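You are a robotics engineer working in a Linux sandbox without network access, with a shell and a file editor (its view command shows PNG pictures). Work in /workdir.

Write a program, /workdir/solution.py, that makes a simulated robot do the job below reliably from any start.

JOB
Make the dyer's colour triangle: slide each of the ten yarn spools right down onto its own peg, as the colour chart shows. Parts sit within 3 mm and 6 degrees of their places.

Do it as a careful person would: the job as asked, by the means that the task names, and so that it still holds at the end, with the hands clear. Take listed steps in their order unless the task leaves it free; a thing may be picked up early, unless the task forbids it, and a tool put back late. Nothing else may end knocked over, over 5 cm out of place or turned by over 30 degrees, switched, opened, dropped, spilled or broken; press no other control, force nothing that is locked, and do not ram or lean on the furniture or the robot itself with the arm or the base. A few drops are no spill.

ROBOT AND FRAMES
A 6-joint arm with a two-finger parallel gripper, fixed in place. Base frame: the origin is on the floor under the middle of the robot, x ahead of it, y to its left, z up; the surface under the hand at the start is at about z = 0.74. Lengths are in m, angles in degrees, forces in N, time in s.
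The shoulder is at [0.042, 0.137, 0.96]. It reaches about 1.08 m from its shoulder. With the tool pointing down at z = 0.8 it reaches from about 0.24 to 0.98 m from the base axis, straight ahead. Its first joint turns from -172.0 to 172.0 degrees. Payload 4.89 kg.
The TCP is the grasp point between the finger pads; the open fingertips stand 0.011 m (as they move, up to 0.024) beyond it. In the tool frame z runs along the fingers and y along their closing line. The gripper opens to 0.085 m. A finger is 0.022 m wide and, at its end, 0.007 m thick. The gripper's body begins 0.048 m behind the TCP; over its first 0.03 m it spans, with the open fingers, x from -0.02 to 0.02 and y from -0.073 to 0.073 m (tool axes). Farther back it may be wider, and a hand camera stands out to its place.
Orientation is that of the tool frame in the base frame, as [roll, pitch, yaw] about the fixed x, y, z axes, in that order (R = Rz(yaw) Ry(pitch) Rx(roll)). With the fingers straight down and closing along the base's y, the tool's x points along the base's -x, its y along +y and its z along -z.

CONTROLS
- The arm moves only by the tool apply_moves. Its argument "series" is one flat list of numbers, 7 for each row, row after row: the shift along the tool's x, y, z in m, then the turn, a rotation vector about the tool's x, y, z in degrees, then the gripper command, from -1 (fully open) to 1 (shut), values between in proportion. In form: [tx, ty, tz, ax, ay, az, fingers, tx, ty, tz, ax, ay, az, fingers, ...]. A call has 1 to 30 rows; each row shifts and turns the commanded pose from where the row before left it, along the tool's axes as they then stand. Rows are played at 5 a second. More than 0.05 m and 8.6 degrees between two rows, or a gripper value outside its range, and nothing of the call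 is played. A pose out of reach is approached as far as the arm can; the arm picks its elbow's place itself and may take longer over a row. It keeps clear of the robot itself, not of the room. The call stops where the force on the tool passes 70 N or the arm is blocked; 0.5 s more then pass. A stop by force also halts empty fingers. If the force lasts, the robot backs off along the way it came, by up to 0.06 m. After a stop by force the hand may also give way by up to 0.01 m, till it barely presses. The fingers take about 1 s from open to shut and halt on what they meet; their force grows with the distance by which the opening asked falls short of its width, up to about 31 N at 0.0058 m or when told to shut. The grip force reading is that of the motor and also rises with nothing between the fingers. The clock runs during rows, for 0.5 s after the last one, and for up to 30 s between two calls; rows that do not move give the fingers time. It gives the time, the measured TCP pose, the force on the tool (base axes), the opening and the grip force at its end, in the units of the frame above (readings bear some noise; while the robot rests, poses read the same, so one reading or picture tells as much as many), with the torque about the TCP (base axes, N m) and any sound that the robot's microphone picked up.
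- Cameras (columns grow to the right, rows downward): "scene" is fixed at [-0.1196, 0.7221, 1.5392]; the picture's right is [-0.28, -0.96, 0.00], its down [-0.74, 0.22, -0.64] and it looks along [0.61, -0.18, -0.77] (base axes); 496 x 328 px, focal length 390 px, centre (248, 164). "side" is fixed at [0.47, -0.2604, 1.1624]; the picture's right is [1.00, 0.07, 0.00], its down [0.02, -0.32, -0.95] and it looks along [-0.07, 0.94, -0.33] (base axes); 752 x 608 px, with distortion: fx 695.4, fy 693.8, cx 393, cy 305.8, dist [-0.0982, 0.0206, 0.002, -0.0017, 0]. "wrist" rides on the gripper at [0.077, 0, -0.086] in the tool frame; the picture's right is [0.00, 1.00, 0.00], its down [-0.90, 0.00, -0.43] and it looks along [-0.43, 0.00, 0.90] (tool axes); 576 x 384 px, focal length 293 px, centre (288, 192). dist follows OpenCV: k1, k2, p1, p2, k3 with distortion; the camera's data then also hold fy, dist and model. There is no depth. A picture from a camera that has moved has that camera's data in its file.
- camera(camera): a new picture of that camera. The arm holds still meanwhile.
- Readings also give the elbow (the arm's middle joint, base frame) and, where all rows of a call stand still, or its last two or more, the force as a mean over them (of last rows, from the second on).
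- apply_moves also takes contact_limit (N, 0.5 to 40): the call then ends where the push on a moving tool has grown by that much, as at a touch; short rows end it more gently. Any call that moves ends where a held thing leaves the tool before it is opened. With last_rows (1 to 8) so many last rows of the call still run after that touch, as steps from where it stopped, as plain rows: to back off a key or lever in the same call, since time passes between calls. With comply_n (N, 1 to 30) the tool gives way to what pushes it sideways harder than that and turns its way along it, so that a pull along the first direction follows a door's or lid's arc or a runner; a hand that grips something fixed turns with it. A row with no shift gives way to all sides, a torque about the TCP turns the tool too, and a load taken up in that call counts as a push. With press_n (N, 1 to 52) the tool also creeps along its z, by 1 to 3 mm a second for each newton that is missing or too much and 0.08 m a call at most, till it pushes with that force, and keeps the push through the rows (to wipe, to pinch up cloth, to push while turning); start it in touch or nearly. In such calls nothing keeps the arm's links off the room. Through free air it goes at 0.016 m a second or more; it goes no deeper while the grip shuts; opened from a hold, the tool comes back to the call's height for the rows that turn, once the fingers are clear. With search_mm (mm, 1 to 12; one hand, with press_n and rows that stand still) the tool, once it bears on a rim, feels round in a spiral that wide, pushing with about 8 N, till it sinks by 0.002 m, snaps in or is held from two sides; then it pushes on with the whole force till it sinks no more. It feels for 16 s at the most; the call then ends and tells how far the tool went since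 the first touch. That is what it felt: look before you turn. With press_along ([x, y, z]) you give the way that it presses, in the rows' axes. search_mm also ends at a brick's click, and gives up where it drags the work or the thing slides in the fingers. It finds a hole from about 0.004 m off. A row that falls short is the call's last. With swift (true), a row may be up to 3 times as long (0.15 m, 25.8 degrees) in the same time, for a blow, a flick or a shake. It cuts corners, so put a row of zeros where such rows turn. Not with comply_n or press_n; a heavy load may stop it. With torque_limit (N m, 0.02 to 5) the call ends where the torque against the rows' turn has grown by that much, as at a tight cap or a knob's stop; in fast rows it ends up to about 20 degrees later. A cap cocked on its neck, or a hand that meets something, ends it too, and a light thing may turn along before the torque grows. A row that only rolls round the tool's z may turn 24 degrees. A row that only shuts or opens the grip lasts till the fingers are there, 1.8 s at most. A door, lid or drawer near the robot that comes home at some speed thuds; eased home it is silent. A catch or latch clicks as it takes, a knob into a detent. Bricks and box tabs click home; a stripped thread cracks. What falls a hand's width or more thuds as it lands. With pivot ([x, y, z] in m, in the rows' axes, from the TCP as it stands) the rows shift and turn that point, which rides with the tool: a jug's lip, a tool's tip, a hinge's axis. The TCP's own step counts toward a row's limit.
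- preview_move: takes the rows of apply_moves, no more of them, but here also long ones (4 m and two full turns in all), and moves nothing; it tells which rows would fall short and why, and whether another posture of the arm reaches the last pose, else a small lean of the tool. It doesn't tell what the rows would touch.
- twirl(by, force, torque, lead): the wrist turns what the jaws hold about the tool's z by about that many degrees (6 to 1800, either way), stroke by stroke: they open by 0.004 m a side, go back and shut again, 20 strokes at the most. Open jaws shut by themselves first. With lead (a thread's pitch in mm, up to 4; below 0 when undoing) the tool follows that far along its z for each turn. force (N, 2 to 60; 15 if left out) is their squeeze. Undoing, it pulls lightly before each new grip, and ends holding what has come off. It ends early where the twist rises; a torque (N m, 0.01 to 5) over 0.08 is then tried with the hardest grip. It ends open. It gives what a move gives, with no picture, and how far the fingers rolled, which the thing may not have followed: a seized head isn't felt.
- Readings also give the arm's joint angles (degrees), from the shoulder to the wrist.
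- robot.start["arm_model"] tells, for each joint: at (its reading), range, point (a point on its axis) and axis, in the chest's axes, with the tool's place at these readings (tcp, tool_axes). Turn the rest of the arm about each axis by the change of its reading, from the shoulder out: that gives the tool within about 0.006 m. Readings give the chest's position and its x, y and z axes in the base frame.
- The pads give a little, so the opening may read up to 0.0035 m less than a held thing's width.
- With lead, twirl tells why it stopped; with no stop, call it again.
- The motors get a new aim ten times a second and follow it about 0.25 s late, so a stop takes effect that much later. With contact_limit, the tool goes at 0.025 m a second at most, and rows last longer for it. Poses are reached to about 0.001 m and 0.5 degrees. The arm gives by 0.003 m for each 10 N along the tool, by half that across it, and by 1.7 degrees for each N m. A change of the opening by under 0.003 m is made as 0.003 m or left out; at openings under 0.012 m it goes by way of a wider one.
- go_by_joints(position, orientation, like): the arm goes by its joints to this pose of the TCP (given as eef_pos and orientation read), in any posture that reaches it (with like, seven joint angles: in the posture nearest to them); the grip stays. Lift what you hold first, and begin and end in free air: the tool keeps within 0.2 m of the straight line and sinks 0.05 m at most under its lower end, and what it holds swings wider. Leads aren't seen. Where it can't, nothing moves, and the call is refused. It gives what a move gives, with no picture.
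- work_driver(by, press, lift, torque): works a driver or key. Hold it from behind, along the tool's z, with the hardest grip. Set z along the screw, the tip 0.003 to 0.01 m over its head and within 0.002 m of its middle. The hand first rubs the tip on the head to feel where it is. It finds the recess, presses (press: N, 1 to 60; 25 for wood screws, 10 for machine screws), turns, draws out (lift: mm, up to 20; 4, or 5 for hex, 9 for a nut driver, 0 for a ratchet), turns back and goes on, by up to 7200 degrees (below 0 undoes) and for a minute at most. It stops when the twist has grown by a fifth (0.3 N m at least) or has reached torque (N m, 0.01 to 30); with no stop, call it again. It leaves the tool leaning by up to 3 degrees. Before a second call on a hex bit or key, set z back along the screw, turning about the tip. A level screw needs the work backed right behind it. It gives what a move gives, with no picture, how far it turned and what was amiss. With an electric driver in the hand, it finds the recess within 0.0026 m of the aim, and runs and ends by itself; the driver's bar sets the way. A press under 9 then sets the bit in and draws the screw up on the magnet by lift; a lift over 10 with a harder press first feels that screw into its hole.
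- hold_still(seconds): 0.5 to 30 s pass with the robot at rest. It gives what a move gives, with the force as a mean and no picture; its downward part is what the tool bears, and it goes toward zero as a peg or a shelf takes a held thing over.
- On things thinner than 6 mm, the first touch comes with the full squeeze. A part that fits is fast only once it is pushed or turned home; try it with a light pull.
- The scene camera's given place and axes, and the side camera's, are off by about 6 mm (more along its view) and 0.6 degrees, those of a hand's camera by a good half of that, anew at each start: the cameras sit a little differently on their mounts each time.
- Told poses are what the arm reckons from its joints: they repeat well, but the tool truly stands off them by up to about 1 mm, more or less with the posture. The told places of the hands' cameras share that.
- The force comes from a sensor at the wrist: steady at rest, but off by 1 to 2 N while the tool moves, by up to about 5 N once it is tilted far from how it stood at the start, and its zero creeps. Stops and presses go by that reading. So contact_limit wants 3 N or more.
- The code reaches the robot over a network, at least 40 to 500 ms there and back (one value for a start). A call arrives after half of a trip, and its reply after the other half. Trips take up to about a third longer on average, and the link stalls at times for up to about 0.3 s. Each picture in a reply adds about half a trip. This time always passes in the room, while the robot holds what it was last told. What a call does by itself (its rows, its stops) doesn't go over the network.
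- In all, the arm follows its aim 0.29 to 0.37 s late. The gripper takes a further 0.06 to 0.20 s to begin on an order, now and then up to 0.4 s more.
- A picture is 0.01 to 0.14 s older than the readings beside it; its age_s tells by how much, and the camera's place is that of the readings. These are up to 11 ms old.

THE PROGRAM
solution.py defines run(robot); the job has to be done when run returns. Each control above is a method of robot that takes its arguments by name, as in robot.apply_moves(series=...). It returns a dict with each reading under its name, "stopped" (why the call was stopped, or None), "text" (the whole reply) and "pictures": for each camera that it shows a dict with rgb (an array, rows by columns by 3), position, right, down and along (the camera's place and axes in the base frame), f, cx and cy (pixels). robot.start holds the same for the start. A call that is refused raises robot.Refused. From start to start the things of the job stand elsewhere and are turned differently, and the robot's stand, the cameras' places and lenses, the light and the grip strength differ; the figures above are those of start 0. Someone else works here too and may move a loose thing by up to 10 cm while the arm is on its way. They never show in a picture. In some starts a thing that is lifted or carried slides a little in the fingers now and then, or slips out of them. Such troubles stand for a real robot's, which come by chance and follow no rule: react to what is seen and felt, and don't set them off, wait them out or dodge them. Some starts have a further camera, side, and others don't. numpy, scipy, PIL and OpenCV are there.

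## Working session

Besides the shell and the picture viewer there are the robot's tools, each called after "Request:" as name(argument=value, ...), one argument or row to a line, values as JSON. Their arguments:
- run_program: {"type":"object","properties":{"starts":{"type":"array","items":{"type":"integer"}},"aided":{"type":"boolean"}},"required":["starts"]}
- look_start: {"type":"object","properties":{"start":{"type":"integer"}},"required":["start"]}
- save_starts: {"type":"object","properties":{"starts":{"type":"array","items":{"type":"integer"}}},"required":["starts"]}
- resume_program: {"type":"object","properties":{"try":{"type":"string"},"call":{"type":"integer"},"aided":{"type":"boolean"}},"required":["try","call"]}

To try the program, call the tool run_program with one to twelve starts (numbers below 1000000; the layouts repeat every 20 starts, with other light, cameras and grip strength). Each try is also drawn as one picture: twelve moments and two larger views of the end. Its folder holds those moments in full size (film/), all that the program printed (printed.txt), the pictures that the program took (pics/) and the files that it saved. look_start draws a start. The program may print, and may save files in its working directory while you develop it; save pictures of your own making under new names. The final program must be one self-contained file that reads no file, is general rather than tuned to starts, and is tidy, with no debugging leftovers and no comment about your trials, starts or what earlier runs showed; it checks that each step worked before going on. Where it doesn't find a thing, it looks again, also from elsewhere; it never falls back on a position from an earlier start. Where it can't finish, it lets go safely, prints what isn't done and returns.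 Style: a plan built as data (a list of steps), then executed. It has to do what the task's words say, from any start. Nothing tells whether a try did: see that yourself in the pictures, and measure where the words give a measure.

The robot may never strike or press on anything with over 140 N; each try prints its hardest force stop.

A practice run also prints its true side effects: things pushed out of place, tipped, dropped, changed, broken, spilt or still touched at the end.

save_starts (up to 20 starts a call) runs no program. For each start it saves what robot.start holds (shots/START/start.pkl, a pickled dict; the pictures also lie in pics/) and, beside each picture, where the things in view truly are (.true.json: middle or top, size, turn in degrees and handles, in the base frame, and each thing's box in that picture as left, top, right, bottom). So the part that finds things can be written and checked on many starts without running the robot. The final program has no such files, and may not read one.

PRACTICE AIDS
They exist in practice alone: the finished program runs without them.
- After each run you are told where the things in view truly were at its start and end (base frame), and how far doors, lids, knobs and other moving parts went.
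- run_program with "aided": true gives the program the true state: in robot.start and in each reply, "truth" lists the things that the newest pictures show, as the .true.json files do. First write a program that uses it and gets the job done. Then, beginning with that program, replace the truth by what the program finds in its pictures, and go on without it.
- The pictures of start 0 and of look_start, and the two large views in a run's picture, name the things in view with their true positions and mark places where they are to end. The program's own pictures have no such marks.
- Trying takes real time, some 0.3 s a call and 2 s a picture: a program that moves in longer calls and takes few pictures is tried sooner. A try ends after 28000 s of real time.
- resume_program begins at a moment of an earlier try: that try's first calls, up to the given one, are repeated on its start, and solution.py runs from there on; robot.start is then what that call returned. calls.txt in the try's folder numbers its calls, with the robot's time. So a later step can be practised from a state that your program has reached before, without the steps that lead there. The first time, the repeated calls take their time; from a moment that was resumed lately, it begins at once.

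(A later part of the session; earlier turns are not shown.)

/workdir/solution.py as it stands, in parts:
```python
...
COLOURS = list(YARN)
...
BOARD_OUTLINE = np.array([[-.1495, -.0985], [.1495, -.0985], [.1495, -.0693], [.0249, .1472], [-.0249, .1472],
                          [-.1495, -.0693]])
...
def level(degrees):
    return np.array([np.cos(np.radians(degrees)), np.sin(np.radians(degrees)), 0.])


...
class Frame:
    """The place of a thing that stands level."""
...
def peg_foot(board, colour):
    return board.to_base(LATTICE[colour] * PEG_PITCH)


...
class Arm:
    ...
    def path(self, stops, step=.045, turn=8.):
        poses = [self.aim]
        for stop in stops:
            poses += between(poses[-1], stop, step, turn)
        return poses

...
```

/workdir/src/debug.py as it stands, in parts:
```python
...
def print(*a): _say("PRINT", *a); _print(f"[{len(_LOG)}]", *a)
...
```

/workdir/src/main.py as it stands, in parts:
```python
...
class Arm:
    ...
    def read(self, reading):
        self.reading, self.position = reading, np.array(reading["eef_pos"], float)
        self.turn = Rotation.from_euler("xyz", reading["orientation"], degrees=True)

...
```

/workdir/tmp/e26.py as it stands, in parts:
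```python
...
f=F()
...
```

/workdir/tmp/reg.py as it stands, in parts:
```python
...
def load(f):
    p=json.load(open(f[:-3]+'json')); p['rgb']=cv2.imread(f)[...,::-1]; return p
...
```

View /workdir/runs/025_start100003/film.png

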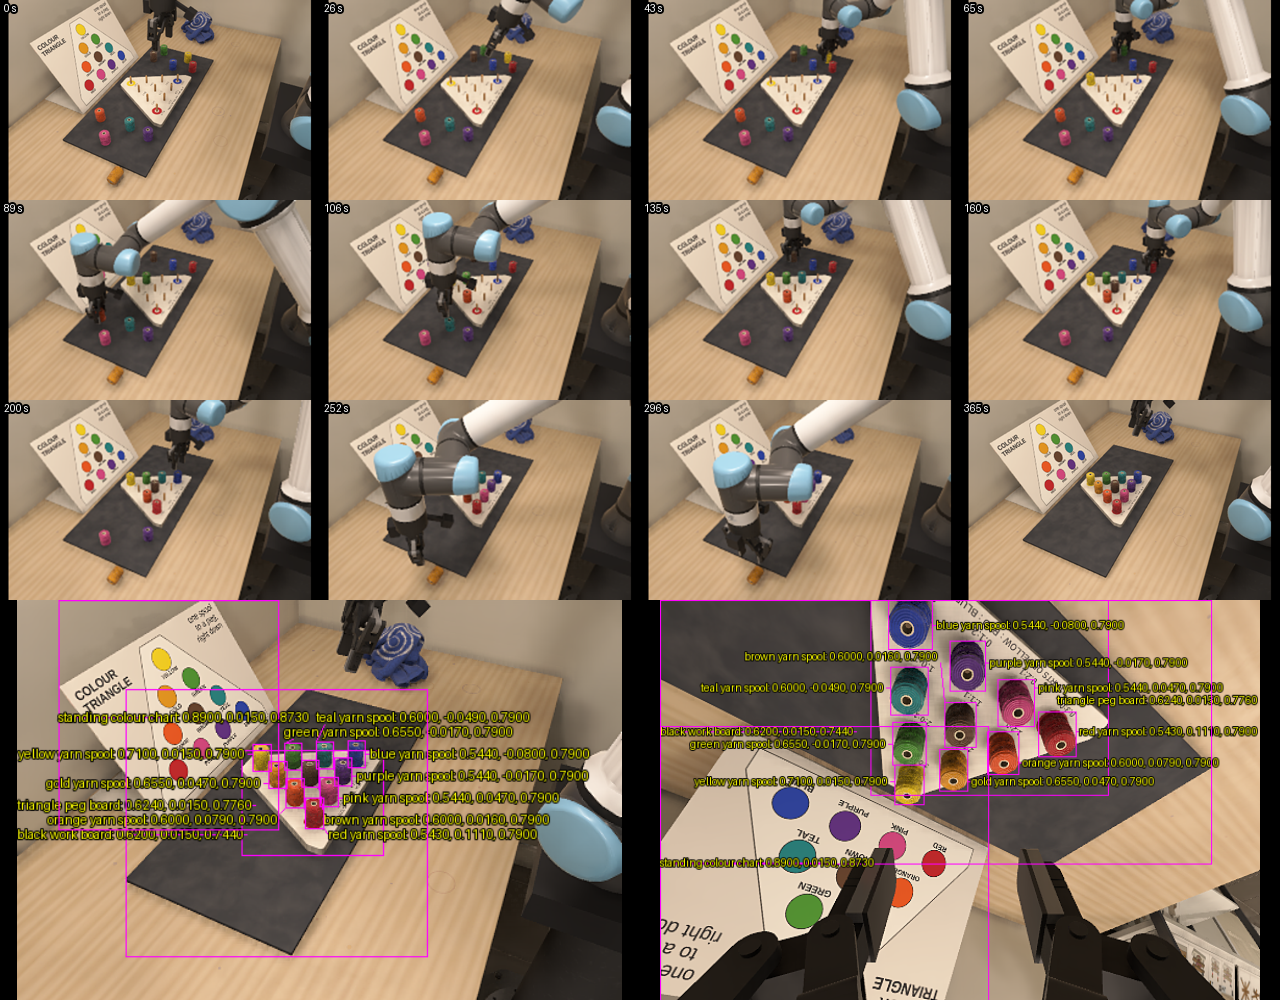

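View /workdir/runs/025_start160665/film.png

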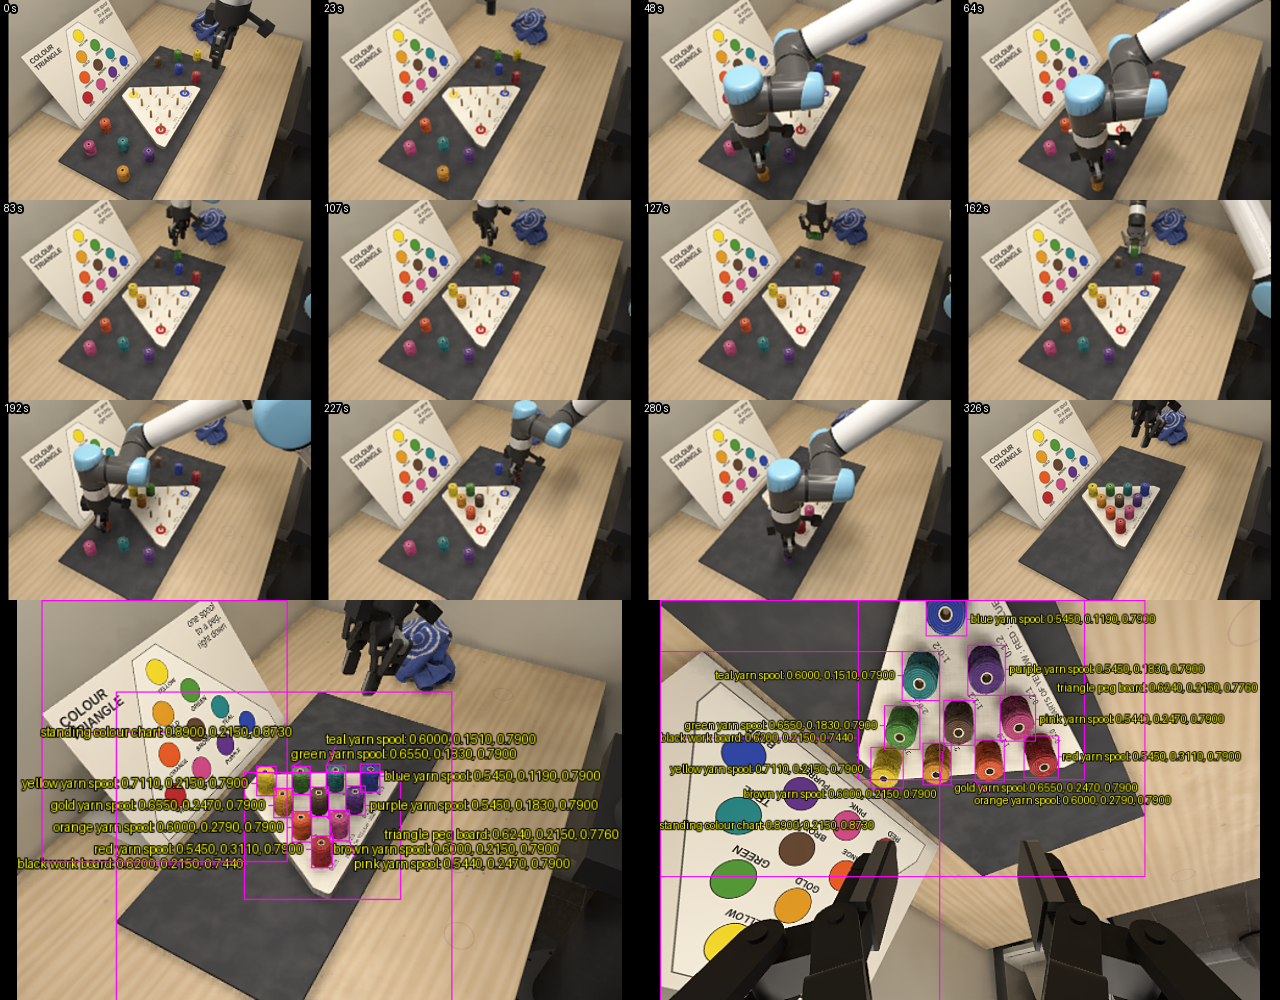

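```bash
cd /workdir && cat tmp/verify.py | head -40; ls runs/025_start100003; sed -n 1,5p runs/025_start100003/calls.txt | cut -c1-250
```

```text
import sys; sys.path.insert(0,'/workdir')
from solution import *
E={3010:"623 15 -90|709 15|654 47|654 -17|599 79|599 15|599 -49|543 111|543 47|543 -17|543 -81",
3131:"537 487 -45|598 549|535 532|581 487|474 516|519 470|565 425|412 499|457 454|503 409|548 364",
3252:"624 15 -90|710 15|655 47|655 -17|600 79|599 15|599 -49|544 111|544 47|545 -17|544 -81",
3373:"624 215 -90|711 215|655 247|654 183|599 279|599 215|599 152|544 311|544 248|544 183|544 119",
3494:"537 559 -45|598 621|536 604|581 559|474 588|520 542|565 497|413 571|458 526|503 481|549 435",
3615:"624 -35 -90|711 -35|656 -3|656 -67|600 29|600 -35|601 -99|545 61|545 -3|545 -67|545 -131",
3736:"572 452 -45|634 513|572 496|617 451|510 480|555 435|601 390|448 463|494 418|539 373|584 327",
3857:"572 381 -45|633 443|571 426|617 380|509 409|555 365|600 319|448 393|493 348|538 303|584 257",
3978:"501 522 -45|562 583|500 566|546 522|439 550|484 505|529 460|377 533|422 488|467 443|512 398",
4099:"537 558 -45|598 620|537 603|582 558|475 587|520 542|565 496|413 570|458 525|504 480|549 434",
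4200:"500 592 -45|561 653|500 636|545 591|438 620|483 575|528 530|376 603|421 558|467 513|512 468",
4323:"624 15 -90|711 14|655 46|656 -18|601 78|600 15|600 -49|545 111|545 47|545 -17|544 -82"}
mid=(BOARD_OUTLINE[:,1].min()+BOARD_OUTLINE[:,1].max())/2
for s,t in E.items():
    p=[np.array(x.split(),float) for x in t.split('|')]; b=Frame(*(p[0][:2]/1000-mid*level(p[0][2]+90)[:2]),.767,p[0][2])
    print(s,'worst offset mm',round(max(np.linalg.norm(peg_foot(b,c)[:2]*1000-q) for c,q in zip(COLOURS,p[1:])),1))
calls.txt
film
film.png
pics
printed.txt
solution.py
1 1.0 s preview_move
2 3.2 s apply_moves
3 3.6 s camera
4 5.5 s preview_move
5 9.4 s apply_moves
```

```bash
cd /workdir && cat > tmp/verify2.py <<'EOF'
import sys; sys.path.insert(0,'/workdir')
from solution import *
E={100003:"624 15 -90|710 15|655 47|655 -17|600 79|600 16|600 -49|543 111|544 47|544 -17|544 -80",
110113:"624 215 -90|711 215|655 247|655 182|599 279|600 215|600 151|545 311|544 247|544 183|544 119",
120220:"503 593 -45|564 654|503 638|548 593|441 621|486 576|531 531|379 605|424 560|470 514|515 469",
130324:"489 443 -124|561 394|533 452|497 399|506 510|470 457|434 404|478 567|442 514|406 462|370 408",
140441:"431 523 -45|493 584|431 567|476 522|369 550|414 505|460 460|307 534|352 489|398 444|443 399",
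150542:"623 7 -90|710 8|655 39|655 -25|600 71|600 7|600 -57|544 103|544 39|544 -25|544 -89",
160665:"624 215 -90|711 215|655 247|655 183|600 279|600 215|600 151|545 311|544 247|545 183|545 119",
170766:"501 522 -45|562 583|500 567|546 522|438 551|484 506|529 460|377 534|422 489|467 444|513 399",
180887:"538 416 -45|599 477|538 461|583 416|476 445|521 399|566 354|414 428|459 383|504 337|549 292",
190988:"466 487 -45|528 548|465 532|510 487|403 515|448 470|494 424|342 499|387 454|432 408|478 363",
201009:"466 487 -45|526 548|465 531|511 486|403 514|449 469|494 424|342 498|387 453|432 408|477 363",
211110:"625 15 -90|712 14|657 46|657 -17|602 79|601 15|601 -49|546 111|546 47|546 -17|546 -81"}
mid=(BOARD_OUTLINE[:,1].min()+BOARD_OUTLINE[:,1].max())/2
for s,t in E.items():
    p=[np.array(x.split(),float) for x in t.split('|')]; b=Frame(*(p[0][:2]/1000-mid*level(p[0][2]+90)[:2]),.767,p[0][2])
    print(s,'worst offset mm',round(max(np.linalg.norm(peg_foot(b,c)[:2]*1000-q) for c,q in zip(COLOURS,p[1:])),1))
EOF
python3 tmp/verify2.py; cmp solution.py runs/025_start100003/solution.py && echo same
```

```text
100003 worst offset mm 1.2
110113 worst offset mm 1.0
120220 worst offset mm 0.8
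130324 worst offset mm 1.5
140441 worst offset mm 1.1
150542 worst offset mm 1.4
160665 worst offset mm 0.8
170766 worst offset mm 1.4
180887 worst offset mm 1.1
190988 worst offset mm 0.9
201009 worst offset mm 1.2
211110 worst offset mm 1.4
same
```

Request:
run_program(
  starts=[300011,310112,320214,330315,340416,350517,360618,370719,380803,390913,401004,411100],
)

```text
start 300011: the program ran to its end; ended at 269 s after 197 calls; force stops 0; side effects: none; picture: runs/026_start300011/film.png
truly, at the start (base frame, m): triangle peg board middle [0.536, 0.487, 0.776], turned -45.0 degrees; yellow yarn spool middle [0.7, 0.24, 0.772], turned -3.0 degrees; gold yarn spool middle [0.167, 0.711, 0.763], turned -98.0 degrees; green yarn spool middle [0.774, 0.322, 0.772], turned 71.0 degrees; orange yarn spool middle [0.481, 0.672, 0.772], turned -77.0 degrees; brown yarn spool middle [0.738, 0.393, 0.772], turned 38.0 degrees; teal yarn spool middle [0.389, 0.629, 0.772], turned -151.0 degrees; red yarn spool middle [0.612, 0.265, 0.772], turned -40.0 degrees; pink yarn spool middle [0.342, 0.708, 0.772], turned 0.0 degrees; purple yarn spool middle [0.327, 0.542, 0.772], turned -49.0 degrees; blue yarn spool middle [0.663, 0.337, 0.772], turned 0.0 degrees
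truly, at the end (base frame, m): triangle peg board middle [0.537, 0.487, 0.776], turned -45.0 degrees; yellow yarn spool middle [0.598, 0.549, 0.79], turned 21.0 degrees; gold yarn spool middle [0.536, 0.532, 0.79], turned -131.0 degrees; green yarn spool middle [0.581, 0.487, 0.79], turned 88.0 degrees; orange yarn spool middle [0.474, 0.515, 0.79], turned -84.0 degrees; brown yarn spool middle [0.519, 0.47, 0.79], turned 52.0 degrees; teal yarn spool middle [0.565, 0.425, 0.79], turned -173.0 degrees; red yarn spool middle [0.413, 0.499, 0.79], turned -13.0 degrees; pink yarn spool middle [0.458, 0.454, 0.79], turned -20.0 degrees; purple yarn spool middle [0.503, 0.408, 0.79], turned -69.0 degrees; blue yarn spool middle [0.549, 0.363, 0.79], turned 6.0 degrees; black work board middle [0.534, 0.484, 0.744], turned -45.0 degrees; standing colour chart middle [0.725, 0.675, 0.873], turned -45.0 degrees
All ten spools sit on their pegs.

start 310112: the program ran to its end; ended at 236 s after 199 calls; force stops 0; side effects: none; picture: runs/026_start310112/film.png
truly, at the start (base frame, m): triangle peg board middle [0.624, 0.015, 0.776], turned -90.0 degrees; yellow yarn spool middle [0.565, -0.275, 0.772], turned -48.0 degrees; gold yarn spool middle [0.551, 0.33, 0.772], turned -144.0 degrees; green yarn spool middle [0.699, -0.277, 0.772], turned -158.0 degrees; orange yarn spool middle [0.722, 0.243, 0.772], turned -76.0 degrees; brown yarn spool middle [0.715, -0.155, 0.772], turned 63.0 degrees; teal yarn spool middle [0.615, 0.235, 0.772], turned 83.0 degrees; red yarn spool middle [0.536, -0.188, 0.772], turned -152.0 degrees; pink yarn spool middle [0.649, 0.306, 0.772], turned -15.0 degrees; purple yarn spool middle [0.52, 0.225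, 0.772], turned 90.0 degrees; blue yarn spool middle [0.62, -0.19, 0.772], turned -11.0 degrees
truly, at the end (base frame, m): triangle peg board middle [0.624, 0.015, 0.776], turned -90.0 degrees; yellow yarn spool middle [0.71, 0.015, 0.79], turned -26.0 degrees; gold yarn spool middle [0.655, 0.047, 0.79], turned -171.0 degrees; green yarn spool middle [0.655, -0.017, 0.79], turned -137.0 degrees; orange yarn spool middle [0.6, 0.079, 0.79], turned -87.0 degrees; brown yarn spool middle [0.6, 0.015, 0.79], turned 76.0 degrees; teal yarn spool middle [0.6, -0.049, 0.79], turned 64.0 degrees; red yarn spool middle [0.544, 0.11, 0.79], turned -121.0 degrees; pink yarn spool middle [0.544, 0.047, 0.79], turned -35.0 degrees; purple yarn spool middle [0.544, -0.017, 0.79], turned 65.0 degrees; blue yarn spool middle [0.544, -0.081, 0.79], turned -3.0 degrees; black work board middle [0.62, 0.015, 0.744], turned -90.0 degrees; standing colour chart middle [0.89, 0.015, 0.873], turned -90.0 degrees
place teal: the teal spool was not between the fingers
All ten spools sit on their pegs.

start 320214: the program ran to its end; ended at 226 s after 193 calls; force stops 0; side effects: none; picture: runs/026_start320214/film.png
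truly, at the start (base frame, m): triangle peg board middle [0.536, 0.558, 0.776], turned -45.0 degrees; yellow yarn spool middle [0.713, 0.323, 0.772], turned -70.0 degrees; gold yarn spool middle [0.27, 0.728, 0.772], turned 36.0 degrees; green yarn spool middle [0.752, 0.371, 0.772], turned -4.0 degrees; orange yarn spool middle [0.438, 0.759, 0.772], turned -53.0 degrees; brown yarn spool middle [0.738, 0.484, 0.772], turned 82.0 degrees; teal yarn spool middle [0.37, 0.692, 0.772], turned 5.0 degrees; red yarn spool middle [0.612, 0.336, 0.772], turned -40.0 degrees; pink yarn spool middle [0.354, 0.764, 0.772], turned 69.0 degrees; purple yarn spool middle [0.315, 0.633, 0.772], turned 135.0 degrees; blue yarn spool middle [0.679, 0.41, 0.772], turned 34.0 degrees; black work board middle [0.534, 0.555, 0.744], turned -45.0 degrees
truly, at the end (base frame, m): triangle peg board middle [0.537, 0.558, 0.776], turned -45.0 degrees; yellow yarn spool middle [0.598, 0.62, 0.79], turned -48.0 degrees; gold yarn spool middle [0.536, 0.603, 0.79], turned 13.0 degrees; green yarn spool middle [0.581, 0.558, 0.79], turned 14.0 degrees; orange yarn spool middle [0.474, 0.587, 0.79], turned -61.0 degrees; brown yarn spool middle [0.52, 0.542, 0.79], turned 96.0 degrees; teal yarn spool middle [0.565, 0.496, 0.79], turned -16.0 degrees; red yarn spool middle [0.412, 0.57, 0.79], turned -15.0 degrees; pink yarn spool middle [0.458, 0.525, 0.79], turned 48.0 degrees; purple yarn spool middle [0.502, 0.48, 0.79], turned 115.0 degrees; blue yarn spool middle [0.548, 0.434, 0.79], turned 41.0 degrees; black work board middle [0.534, 0.555, 0.744], turned -45.0 degrees; standing colour chart middle [0.725, 0.746, 0.873], turned -45.0 degrees
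All ten spools sit on their pegs.

start 330315: the program ran to its end; ended at 278 s after 188 calls; force stops 0; side effects: none; picture: runs/026_start330315/film.png
truly, at the start (base frame, m): triangle peg board middle [0.624, -0.035, 0.776], turned -90.0 degrees; yellow yarn spool middle [0.554, -0.305, 0.772], turned -158.0 degrees; gold yarn spool middle [0.494, 0.362, 0.763], turned 157.0 degrees; green yarn spool middle [0.675, -0.32, 0.772], turned 26.0 degrees; orange yarn spool middle [0.702, 0.161, 0.772], turned 70.0 degrees; brown yarn spool middle [0.693, -0.23, 0.772], turned -150.0 degrees; teal yarn spool middle [0.62, 0.17, 0.772], turned 164.0 degrees; red yarn spool middle [0.52, -0.245, 0.772], turned -85.0 degrees; pink yarn spool middle [0.734, 0.231, 0.772], turned 120.0 degrees; purple yarn spool middle [0.52, 0.175, 0.772], turned 90.0 degrees; blue yarn spool middle [0.62, -0.24, 0.772], turned -11.0 degrees; black work board middle [0.62, -0.035, 0.744], turned -90.0 degrees; blue tie-dyed t-shirt middle [0.622, -0.604, 0.772], its own corners (two of the hem, then the upper outer ends) [[0.701, -0.599, 0.741], [0.629, -0.609, 0.741], [0.572, -0.506, 0.741], [0.677, -0.681, 0.741]], the middle of its top edge [0.538, -0.582, 0.745], 20% lying open
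truly, at the end (base frame, m): triangle peg board middle [0.624, -0.035, 0.776], turned -90.0 degrees; yellow yarn spool middle [0.71, -0.035, 0.79], turned -132.0 degrees; gold yarn spool middle [0.655, -0.003, 0.79], turned 120.0 degrees; green yarn spool middle [0.655, -0.067, 0.79], turned 46.0 degrees; orange yarn spool middle [0.599, 0.03, 0.79], turned 59.0 degrees; brown yarn spool middle [0.599, -0.035, 0.79], turned -135.0 degrees; teal yarn spool middle [0.6, -0.099, 0.79], turned 139.0 degrees; red yarn spool middle [0.544, 0.061, 0.79], turned -53.0 degrees; pink yarn spool middle [0.544, -0.003, 0.79], turned 102.0 degrees; purple yarn spool middle [0.544, -0.067, 0.79], turned 65.0 degrees; blue yarn spool middle [0.544, -0.131, 0.79], turned -4.0 degrees; black work board middle [0.62, -0.035, 0.744], turned -90.0 degrees; standing colour chart middle [0.895, -0.052, 0.873], turned -90.0 degrees
All ten spools sit on their pegs.

start 340416: the program ran to its end; ended at 229 s after 190 calls; force stops 0; side effects: none; picture: runs/026_start340416/film.png
truly, at the start (base frame, m): triangle peg board middle [0.572, 0.451, 0.776], turned -45.0 degrees; yellow yarn spool middle [0.727, 0.221, 0.772], turned -92.0 degrees; gold yarn spool middle [0.301, 0.631, 0.772], turned -40.0 degrees; green yarn spool middle [0.81, 0.286, 0.772], turned 71.0 degrees; orange yarn spool middle [0.478, 0.639, 0.772], turned 162.0 degrees; brown yarn spool middle [0.757, 0.396, 0.772], turned 108.0 degrees; teal yarn spool middle [0.4, 0.602, 0.772], turned -31.0 degrees; red yarn spool middle [0.647, 0.23, 0.772], turned -40.0 degrees; pink yarn spool middle [0.465, 0.711, 0.772], turned 173.0 degrees; purple yarn spool middle [0.35, 0.527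, 0.772], turned 135.0 degrees; blue yarn spool middle [0.74, 0.322, 0.772], turned -11.0 degrees; black work board middle [0.569, 0.449, 0.744], turned -45.0 degrees
truly, at the end (base frame, m): triangle peg board middle [0.572, 0.452, 0.776], turned -45.0 degrees; yellow yarn spool middle [0.634, 0.514, 0.79], turned -70.0 degrees; gold yarn spool middle [0.572, 0.497, 0.79], turned -64.0 degrees; green yarn spool middle [0.617, 0.451, 0.79], turned 87.0 degrees; orange yarn spool middle [0.51, 0.481, 0.79], turned 152.0 degrees; brown yarn spool middle [0.555, 0.435, 0.79], turned 118.0 degrees; teal yarn spool middle [0.601, 0.39, 0.79], turned -54.0 degrees; red yarn spool middle [0.448, 0.464, 0.79], turned -14.0 degrees; pink yarn spool middle [0.493, 0.419, 0.79], turned 157.0 degrees; purple yarn spool middle [0.539, 0.374, 0.79], turned 113.0 degrees; blue yarn spool middle [0.584, 0.328, 0.79], turned -6.0 degrees; black work board middle [0.569, 0.449, 0.744], turned -45.0 degrees; standing colour chart middle [0.76, 0.64, 0.873], turned -45.0 degrees
All ten spools sit on their pegs.

start 350517: the program ran to its end; ended at 210 s after 188 calls; force stops 0; side effects: none; picture: runs/026_start350517/film.png
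truly, at the start (base frame, m): triangle peg board middle [0.572, 0.381, 0.776], turned -45.0 degrees; yellow yarn spool middle [0.735, 0.134, 0.772], turned -3.0 degrees; gold yarn spool middle [0.3, 0.529, 0.772], turned 120.0 degrees; green yarn spool middle [0.78, 0.206, 0.772], turned -123.0 degrees; orange yarn spool middle [0.505, 0.594, 0.772], turned 141.0 degrees; brown yarn spool middle [0.782, 0.331, 0.772], turned -124.0 degrees; teal yarn spool middle [0.408, 0.491, 0.772], turned -73.0 degrees; red yarn spool middle [0.647, 0.159, 0.772], turned -40.0 degrees; pink yarn spool middle [0.372, 0.602, 0.772], turned 156.0 degrees; purple yarn spool middle [0.35, 0.456, 0.772], turned 135.0 degrees; blue yarn spool middle [0.711, 0.218, 0.772], turned 84.0 degrees; black work board middle [0.569, 0.378, 0.744], turned -45.0 degrees; standing colour chart middle [0.76, 0.569, 0.873], turned -45.0 degrees
truly, at the end (base frame, m): triangle peg board middle [0.572, 0.381, 0.776], turned -45.0 degrees; yellow yarn spool middle [0.633, 0.442, 0.79], turned 22.0 degrees; gold yarn spool middle [0.571, 0.426, 0.79], turned 97.0 degrees; green yarn spool middle [0.616, 0.38, 0.79], turned -106.0 degrees; orange yarn spool middle [0.509, 0.409, 0.79], turned 130.0 degrees; brown yarn spool middle [0.555, 0.364, 0.79], turned -113.0 degrees; teal yarn spool middle [0.6, 0.319, 0.79], turned -95.0 degrees; red yarn spool middle [0.448, 0.393, 0.79], turned -13.0 degrees; pink yarn spool middle [0.493, 0.348, 0.79], turned 133.0 degrees; purple yarn spool middle [0.538, 0.302, 0.79], turned 112.0 degrees; blue yarn spool middle [0.584, 0.257, 0.79], turned 91.0 degrees; black work board middle [0.569, 0.378, 0.744], turned -45.0 degrees; standing colour chart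 middle [0.76, 0.569, 0.873], turned -45.0 degrees
All ten spools sit on their pegs.

start 360618: the program ran to its end; ended at 284 s after 188 calls; force stops 0; side effects: none; picture: runs/026_start360618/film.png
truly, at the start (base frame, m): triangle peg board middle [0.501, 0.522, 0.776], turned -45.0 degrees; yellow yarn spool middle [0.668, 0.305, 0.772], turned 146.0 degrees; gold yarn spool middle [0.226, 0.707, 0.772], turned -59.0 degrees; green yarn spool middle [0.739, 0.357, 0.772], turned 71.0 degrees; orange yarn spool middle [0.445, 0.707, 0.772], turned -77.0 degrees; brown yarn spool middle [0.731, 0.447, 0.772], turned 123.0 degrees; teal yarn spool middle [0.368, 0.643, 0.772], turned -131.0 degrees; red yarn spool middle [0.576, 0.301, 0.772], turned -40.0 degrees; pink yarn spool middle [0.402, 0.746, 0.772], turned 106.0 degrees; purple yarn spool middle [0.279, 0.598, 0.772], turned 135.0 degrees; blue yarn spool middle [0.629, 0.367, 0.772], turned -122.0 degrees; black work board middle [0.499, 0.52, 0.744], turned -45.0 degrees
truly, at the end (base frame, m): triangle peg board middle [0.501, 0.522, 0.776], turned -45.0 degrees; yellow yarn spool middle [0.562, 0.583, 0.79], turned 168.0 degrees; gold yarn spool middle [0.501, 0.567, 0.79], turned -83.0 degrees; green yarn spool middle [0.546, 0.522, 0.79], turned 89.0 degrees; orange yarn spool middle [0.439, 0.551, 0.79], turned -113.0 degrees; brown yarn spool middle [0.484, 0.506, 0.79], turned 138.0 degrees; teal yarn spool middle [0.529, 0.461, 0.79], turned -150.0 degrees; red yarn spool middle [0.377, 0.534, 0.79], turned -13.0 degrees; pink yarn spool middle [0.423, 0.489, 0.79], turned 94.0 degrees; purple yarn spool middle [0.468, 0.444, 0.79], turned 114.0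 degrees; blue yarn spool middle [0.513, 0.398, 0.79], turned -114.0 degrees; black work board middle [0.499, 0.52, 0.744], turned -45.0 degrees; standing colour chart middle [0.703, 0.706, 0.873], turned -45.0 degrees
All ten spools sit on their pegs.

start 370719: the program ran to its end; ended at 266 s after 198 calls; force stops 0; side effects: none; picture: runs/026_start370719/film.png
truly, at the start (base frame, m): triangle peg board middle [0.536, 0.558, 0.776], turned -45.0 degrees; yellow yarn spool middle [0.742, 0.31, 0.772], turned 140.0 degrees; gold yarn spool middle [0.29, 0.721, 0.772], turned 172.0 degrees; green yarn spool middle [0.75, 0.444, 0.772], turned -85.0 degrees; orange yarn spool middle [0.434, 0.817, 0.772], turned -79.0 degrees; brown yarn spool middle [0.721, 0.502, 0.772], turned 108.0 degrees; teal yarn spool middle [0.389, 0.7, 0.772], turned -151.0 degrees; red yarn spool middle [0.612, 0.336, 0.772], turned -40.0 degrees; pink yarn spool middle [0.371, 0.795, 0.772], turned -114.0 degrees; purple yarn spool middle [0.316, 0.651, 0.772], turned -19.0 degrees; blue yarn spool middle [0.668, 0.429, 0.772], turned 114.0 degrees; black work board middle [0.534, 0.555, 0.744], turned -45.0 degrees
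truly, at the end (base frame, m): triangle peg board middle [0.536, 0.558, 0.776], turned -45.0 degrees; yellow yarn spool middle [0.598, 0.619, 0.79], turned 163.0 degrees; gold yarn spool middle [0.536, 0.603, 0.79], turned 153.0 degrees; green yarn spool middle [0.581, 0.558, 0.79], turned -101.0 degrees; orange yarn spool middle [0.474, 0.586, 0.79], turned -90.0 degrees; brown yarn spool middle [0.519, 0.541, 0.79], turned 119.0 degrees; teal yarn spool middle [0.565, 0.496, 0.79], turned -171.0 degrees; red yarn spool middle [0.413, 0.57, 0.79], turned -15.0 degrees; pink yarn spool middle [0.457, 0.524, 0.79], turned -130.0 degrees; purple yarn spool middle [0.502, 0.479, 0.79], turned -39.0 degrees; blue yarn spool middle [0.548, 0.434, 0.79], turned 119.0 degrees; black work board middle [0.534, 0.555, 0.744], turned -45.0 degrees; standing colour chart middle [0.725, 0.746, 0.873], turned -45.0 degrees
All ten spools sit on their pegs.

start 380803: the program ran to its end; ended at 246 s after 209 calls; force stops 0; side effects: none; picture: runs/026_start380803/film.png
truly, at the start (base frame, m): triangle peg board middle [0.624, 0.015, 0.776], turned -90.0 degrees; yellow yarn spool middle [0.566, -0.255, 0.772], turned 64.0 degrees; gold yarn spool middle [0.541, 0.394, 0.756], turned 179.0 degrees; green yarn spool middle [0.692, -0.264, 0.772], turned 38.0 degrees; orange yarn spool middle [0.715, 0.222, 0.772], turned -143.0 degrees; brown yarn spool middle [0.712, -0.194, 0.772], turned 42.0 degrees; teal yarn spool middle [0.597, 0.214, 0.772], turned -19.0 degrees; red yarn spool middle [0.52, -0.195, 0.772], turned -85.0 degrees; pink yarn spool middle [0.64, 0.3, 0.772], turned -51.0 degrees; purple yarn spool middle [0.52, 0.225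, 0.772], turned 90.0 degrees; blue yarn spool middle [0.605, -0.173, 0.772], turned -158.0 degrees; black work board middle [0.62, 0.015, 0.744], turned -90.0 degrees
truly, at the end (base frame, m): triangle peg board middle [0.624, 0.015, 0.776], turned -90.0 degrees; yellow yarn spool middle [0.711, 0.014, 0.79], turned 89.0 degrees; gold yarn spool middle [0.654, 0.046, 0.79], turned 58.0 degrees; green yarn spool middle [0.654, -0.018, 0.79], turned 71.0 degrees; orange yarn spool middle [0.599, 0.078, 0.79], turned -153.0 degrees; brown yarn spool middle [0.6, 0.014, 0.79], turned 59.0 degrees; teal yarn spool middle [0.6, -0.049, 0.79], turned -42.0 degrees; red yarn spool middle [0.544, 0.11, 0.79], turned -53.0 degrees; pink yarn spool middle [0.544, 0.047, 0.79], turned -71.0 degrees; purple yarn spool middle [0.544, -0.017, 0.79], turned 65.0 degrees; blue yarn spool middle [0.544, -0.081, 0.79], turned -152.0 degrees; black work board middle [0.62, 0.015, 0.744], turned -90.0 degrees; standing colour chart middle [0.89, 0.015, 0.873], turned -90.0 degrees
All ten spools sit on their pegs.

start 390913: the program ran to its end; ended at 262 s after 210 calls; force stops 0; side effects: none; picture: runs/026_start390913/film.png
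truly, at the start (base frame, m): triangle peg board middle [0.623, 0.215, 0.776], turned -90.0 degrees; yellow yarn spool middle [0.586, -0.119, 0.772], turned -144.0 degrees; gold yarn spool middle [0.565, 0.594, 0.756], turned 178.0 degrees; green yarn spool middle [0.675, -0.07, 0.772], turned 26.0 degrees; orange yarn spool middle [0.715, 0.385, 0.772], turned -122.0 degrees; brown yarn spool middle [0.715, -0.011, 0.772], turned -155.0 degrees; teal yarn spool middle [0.614, 0.44, 0.772], turned -165.0 degrees; red yarn spool middle [0.54, 0.021, 0.772], turned 71.0 degrees; pink yarn spool middle [0.702, 0.506, 0.772], turned 180.0 degrees; purple yarn spool middle [0.52, 0.425, 0.772], turned 90.0 degrees; blue yarn spool middle [0.62, 0.01, 0.772], turned -11.0 degrees; blue tie-dyed t-shirt middle [0.622, -0.354, 0.772], its own corners (two of the hem, then the upper outer ends) [[0.701, -0.349, 0.741], [0.629, -0.358, 0.741], [0.573, -0.256, 0.741], [0.677, -0.431, 0.741]], the middle of its top edge [0.538, -0.332, 0.745], 20% lying open
truly, at the end (base frame, m): triangle peg board middle [0.624, 0.215, 0.776], turned -90.0 degrees; yellow yarn spool middle [0.711, 0.216, 0.79], turned -116.0 degrees; gold yarn spool middle [0.655, 0.247, 0.79], turned 123.0 degrees; green yarn spool middle [0.656, 0.183, 0.79], turned 48.0 degrees; orange yarn spool middle [0.6, 0.279, 0.79], turned -125.0 degrees; brown yarn spool middle [0.6, 0.215, 0.79], turned -134.0 degrees; teal yarn spool middle [0.6, 0.152, 0.79], turned 173.0 degrees; red yarn spool middle [0.545, 0.311, 0.79], turned 98.0 degrees; pink yarn spool middle [0.545, 0.247, 0.79], turned 168.0 degrees; purple yarn spool middle [0.544, 0.183, 0.79], turned 69.0 degrees; blue yarn spool middle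 [0.544, 0.119, 0.79], turned 0.0 degrees; black work board middle [0.62, 0.215, 0.744], turned -90.0 degrees; standing colour chart middle [0.89, 0.215, 0.873], turned -90.0 degrees
All ten spools sit on their pegs.

start 401004: the program ran to its end; ended at 297 s after 192 calls; force stops 0; side effects: none; picture: runs/026_start401004/film.png
truly, at the start (base frame, m): triangle peg board middle [0.489, 0.443, 0.776], turned -124.0 degrees; yellow yarn spool middle [0.665, 0.205, 0.772], turned -3.0 degrees; gold yarn spool middle [0.231, 0.598, 0.772], turned 85.0 degrees; green yarn spool middle [0.704, 0.269, 0.772], turned -116.0 degrees; orange yarn spool middle [0.415, 0.692, 0.772], turned 78.0 degrees; brown yarn spool middle [0.757, 0.387, 0.772], turned 20.0 degrees; teal yarn spool middle [0.354, 0.594, 0.772], turned -151.0 degrees; red yarn spool middle [0.576, 0.23, 0.772], turned -40.0 degrees; pink yarn spool middle [0.354, 0.726, 0.772], turned -15.0 degrees; purple yarn spool middle [0.279, 0.527, 0.772], turned 135.0 degrees; blue yarn spool middle [0.626, 0.284, 0.772], turned 147.0 degrees; blue tie-dyed t-shirt middle [0.902, 0.048, 0.772], its own corners (two of the hem, then the upper outer ends) [[0.955, 0.107, 0.741], [0.91, 0.05, 0.741], [0.798, 0.082, 0.741], [0.995, 0.032, 0.741]], the middle of its top edge [0.827, 0.004, 0.745], 20% lying open
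truly, at the end (base frame, m): triangle peg board middle [0.49, 0.443, 0.776], turned -124.0 degrees; yellow yarn spool middle [0.562, 0.395, 0.79], turned 15.0 degrees; gold yarn spool middle [0.534, 0.452, 0.79], turned 57.0 degrees; green yarn spool middle [0.498, 0.399, 0.79], turned -98.0 degrees; orange yarn spool middle [0.506, 0.51, 0.79], turned 64.0 degrees; brown yarn spool middle [0.47, 0.457, 0.79], turned 38.0 degrees; teal yarn spool middle [0.434, 0.404, 0.79], turned -168.0 degrees; red yarn spool middle [0.478, 0.567, 0.79], turned -12.0 degrees; pink yarn spool middle [0.442, 0.515, 0.79], turned -30.0 degrees; purple yarn spool middle [0.406, 0.462, 0.79], turned 121.0 degrees; blue yarn spool middle [0.37, 0.409, 0.79], turned 167.0 degrees; black work board middle [0.499, 0.449, 0.744], turned -45.0 degrees; standing colour chart middle [0.687, 0.648, 0.873], turned -44.0 degrees
All ten spools sit on their pegs.

start 411100: the program ran to its end; ended at 274 s after 213 calls; force stops 0; side effects: none; picture: runs/026_start411100/film.png
truly, at the start (base frame, m): triangle peg board middle [0.501, 0.593, 0.776], turned -45.0 degrees; yellow yarn spool middle [0.665, 0.346, 0.772], turned -3.0 degrees; gold yarn spool middle [0.231, 0.764, 0.772], turned 96.0 degrees; green yarn spool middle [0.703, 0.475, 0.772], turned 65.0 degrees; orange yarn spool middle [0.388, 0.859, 0.772], turned -85.0 degrees; brown yarn spool middle [0.686, 0.537, 0.772], turned 108.0 degrees; teal yarn spool middle [0.352, 0.713, 0.772], turned 133.0 degrees; red yarn spool middle [0.577, 0.383, 0.772], turned 123.0 degrees; pink yarn spool middle [0.336, 0.831, 0.772], turned -114.0 degrees; purple yarn spool middle [0.279, 0.668, 0.772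], turned 135.0 degrees; blue yarn spool middle [0.626, 0.449, 0.772], turned -149.0 degrees
truly, at the end (base frame, m): triangle peg board middle [0.501, 0.593, 0.776], turned -45.0 degrees; yellow yarn spool middle [0.563, 0.654, 0.79], turned 19.0 degrees; gold yarn spool middle [0.501, 0.637, 0.79], turned 75.0 degrees; green yarn spool middle [0.546, 0.593, 0.79], turned 78.0 degrees; orange yarn spool middle [0.439, 0.621, 0.79], turned -95.0 degrees; brown yarn spool middle [0.484, 0.576, 0.79], turned 120.0 degrees; teal yarn spool middle [0.53, 0.531, 0.79], turned 114.0 degrees; red yarn spool middle [0.378, 0.605, 0.79], turned 155.0 degrees; pink yarn spool middle [0.423, 0.559, 0.79], turned -129.0 degrees; purple yarn spool middle [0.468, 0.514, 0.79], turned 116.0 degrees; blue yarn spool middle [0.513, 0.469, 0.79], turned -141.0 degrees; black work board middle [0.499, 0.59, 0.744], turned -45.0 degrees; standing colour chart middle [0.689, 0.782, 0.873], turned -45.0 degrees
place red: the red spool was not between the fingers
All ten spools sit on their pegs.
```

```bash
cd /workdir && python3 - <<'EOF'
import re
s=open('tmp/verify2.py').read()
new='''E={300011:"537 487 -45|598 549|536 532|581 487|474 515|519 470|565 425|413 499|458 454|503 408|549 363",
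310112:"624 15 -90|710 15|655 47|655 -17|600 79|600 15|600 -49|544 110|544 47|544 -17|544 -81",
320214:"537 558 -45|598 620|536 603|581 558|474 587|520 542|565 496|412 570|458 525|502 480|548 434",
330315:"624 -35 -90|710 -35|655 -3|655 -67|599 30|599 -35|600 -99|544 61|544 -3|544 -67|544 -131",
340416:"572 452 -45|634 514|572 497|617 451|510 481|555 435|601 390|448 464|493 419|539 374|584 328",
350517:"572 381 -45|633 442|571 426|616 380|509 409|555 364|600 319|448 393|493 348|538 302|584 257",
360618:"501 522 -45|562 583|501 567|546 522|439 551|484 506|529 461|377 534|423 489|468 444|513 398",
370719:"536 558 -45|598 619|536 603|581 558|474 586|519 541|565 496|413 570|457 524|502 479|548 434",
380803:"624 15 -90|711 14|654 46|654 -18|599 78|600 14|600 -49|544 110|544 47|544 -17|544 -81",
390913:"624 215 -90|711 216|655 247|656 183|600 279|600 215|600 152|545 311|545 247|544 183|544 119",
401004:"490 443 -124|562 395|534 452|498 399|506 510|470 457|434 404|478 567|442 515|406 462|370 409",
411100:"501 593 -45|563 654|501 637|546 593|439 621|484 576|530 531|378 605|423 559|468 514|513 469"}
mid='''
s=re.sub(r'E=\{.*\}\nmid=',lambda m:new,s,flags=re.S)
exec(s)
EOF
for d in 025_start100003 025_start160665 026_start310112 026_start411100; do echo == $d; ls runs/$d/pics | grep -c png; ls runs/$d/pics | head -6 | tr '\n' ' '; echo; done; cat runs/026_start310112/pics/$(ls runs/026_start310112/pics | grep wrist.json | sed -n 12p)
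```

```text
300011 worst offset mm 0.9
310112 worst offset mm 1.0
320214 worst offset mm 1.6
330315 worst offset mm 1.2
340416 worst offset mm 1.3
350517 worst offset mm 0.8
360618 worst offset mm 1.5
370719 worst offset mm 1.4
380803 worst offset mm 1.5
390913 worst offset mm 1.1
401004 worst offset mm 1.0
411100 worst offset mm 1.4
== 025_start100003
74
000_scene.json 000_scene.png 000_side.json 000_side.png 000_wrist.json 000_wrist.png 
== 025_start160665
78
000_scene.json 000_scene.png 000_side.json 000_side.png 000_wrist.json 000_wrist.png 
== 026_start310112
65
000_scene.json 000_scene.png 000_side.json 000_side.png 000_wrist.json 000_wrist.png 
== 026_start411100
65
000_scene.json 000_scene.png 000_side.json 000_side.png 000_wrist.json 000_wrist.png 
{"position": [0.6348, 0.0127, 0.9498], "right": [-0.0202, 0.9998, 0.0005], "down": [0.8989, 0.0179, 0.4377], "along": [0.4377, 0.0093, -0.8991], "f": 292.9, "cx": 288.0, "cy": 192.0, "age_s": 0.032}
```

```bash
cd /workdir && python3 - <<'EOF'
import json,glob,numpy as np,cv2
# find, per run, pictures taken at grasp height, and show the pair (hover, grasp height) where the next call is not a lift with spool
for d in "025_start100003 025_start160665 026_start310112 026_start411100".split():
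    fs=sorted(glob.glob(f'runs/{d}/pics/*_wrist.json'))
    z=[(f.split('/')[-1][:3],json.load(open(f))['position']) for f in fs]
    print(d,' '.join(f"{n}:{p[2]:.3f}" for n,p in z))
EOF
```

```text
025_start100003 000:1.125 003:1.254 007:1.088 011:1.094 014:1.087 018:1.042 022:1.252 026:0.947 030:0.868 035:0.948 038:0.933 043:0.949 047:0.947 050:0.868 056:0.948 058:0.933 063:0.949 067:0.947 070:0.868 076:0.948 078:0.934 083:0.950 087:0.947 090:0.869 095:0.948 097:0.934 103:0.950 106:0.947 110:0.868 114:0.948 117:0.933 122:0.949 125:0.947 129:0.868 133:0.948 136:0.934 140:0.949 144:0.947 147:0.868 152:0.948 154:0.934 158:0.950 162:0.947 165:0.869 170:0.948 172:0.934 177:0.951 180:0.948 183:0.869 188:0.948 190:0.934 194:0.951 198:0.968 201:0.947 204:0.948 208:0.885 211:0.789 217:1.253 220:0.967 223:0.947 227:0.947 230:0.885 233:0.789 240:1.251 243:0.947 247:0.859 251:0.948 253:0.933 258:0.949 261:1.252 264:1.071 267:1.071
025_start160665 000:1.161 003:1.253 007:1.088 010:1.093 014:1.088 017:1.042 021:1.252 025:0.948 028:0.869 033:0.948 035:0.933 040:0.949 044:0.947 047:0.868 053:1.253 058:0.947 061:0.869 066:0.949 068:0.935 073:0.949 077:0.948 080:0.868 088:1.252 092:0.978 095:0.958 099:0.958 103:0.948 106:0.856 119:0.977 122:0.956 125:0.957 129:0.886 133:0.800 143:0.948 147:0.869 151:0.949 153:0.934 158:0.949 161:0.948 164:0.869 169:0.948 171:0.934 175:0.949 179:0.947 182:0.868 186:0.948 189:0.934 193:0.950 196:0.947 200:0.868 204:0.948 206:0.930 211:0.945 214:0.947 217:0.869 221:0.949 223:0.933 228:0.950 231:0.948 234:0.869 239:0.950 241:0.934 245:0.949 248:0.948 252:0.869 256:0.948 258:0.934 263:0.950 266:0.948 269:0.868 273:0.949 275:0.934 280:0.950 283:1.254 286:1.072 289:1.071
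026_start310112 000:1.141 003:1.253 007:1.087 011:1.093 014:1.088 018:1.043 021:1.252 025:0.948 029:0.869 033:0.949 036:0.933 041:0.950 044:0.946 048:0.867 052:0.947 055:0.932 060:0.948 063:0.948 067:0.869 072:0.949 074:0.933 079:0.950 082:0.946 086:0.867 091:0.948 093:0.932 098:0.947 101:0.947 105:0.868 110:1.252 114:0.948 118:0.868 123:0.948 125:0.933 130:0.949 133:0.947 136:0.868 141:0.948 143:0.933 148:0.949 151:0.948 154:0.868 159:0.947 161:0.934 166:0.949 169:0.948 172:0.869 177:0.949 179:0.934 183:0.950 187:0.946 190:0.868 195:0.948 197:0.933 201:0.949 205:0.948 208:0.869 213:0.948 215:0.934 219:0.949 222:1.253 226:1.071 229:1.071
026_start411100 000:1.174 003:1.253 007:1.087 012:1.035 016:1.030 020:1.044 024:1.253 028:0.949 031:0.869 036:0.949 039:0.934 044:0.950 047:0.946 051:0.868 056:0.948 059:0.934 064:0.949 067:0.948 071:0.869 076:0.949 078:0.934 083:0.949 100:0.933 103:0.854 108:0.934 110:0.920 115:0.935 118:0.948 122:0.869 127:0.948 129:0.934 134:0.950 137:0.947 141:0.868 145:0.948 147:0.934 152:0.950 155:0.949 159:0.869 164:1.252 168:0.949 171:0.869 176:0.948 178:0.935 183:0.950 186:0.947 189:0.868 194:0.949 196:0.934 201:0.950 204:0.948 207:0.868 212:0.948 214:0.933 218:0.950 221:0.946 225:0.867 229:0.948 231:0.933 236:0.949 239:1.252 242:1.071 246:1.071
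```

```bash
cd /workdir && python3 - <<'EOF'
import cv2,numpy as np
rows=[("025_start100003",["204","208","211","220"]),("025_start160665",["044","047","053","058"]),("026_start310112",["101","105","110","114"]),("026_start411100",["155","159","164","168"])]
im=[]
for d,ns in rows:
    r=[]
    for n in ns:
        p=cv2.resize(cv2.imread(f'runs/{d}/pics/{n}_wrist.png'),(384,256)); cv2.putText(p,f'{d[9:]} {n}',(4,16),0,.55,(0,255,255),2); r.append(p)
    im.append(np.hstack(r))
cv2.imwrite('tmp/missed.png',np.vstack(im))
EOF
```

```text
(no output)
```

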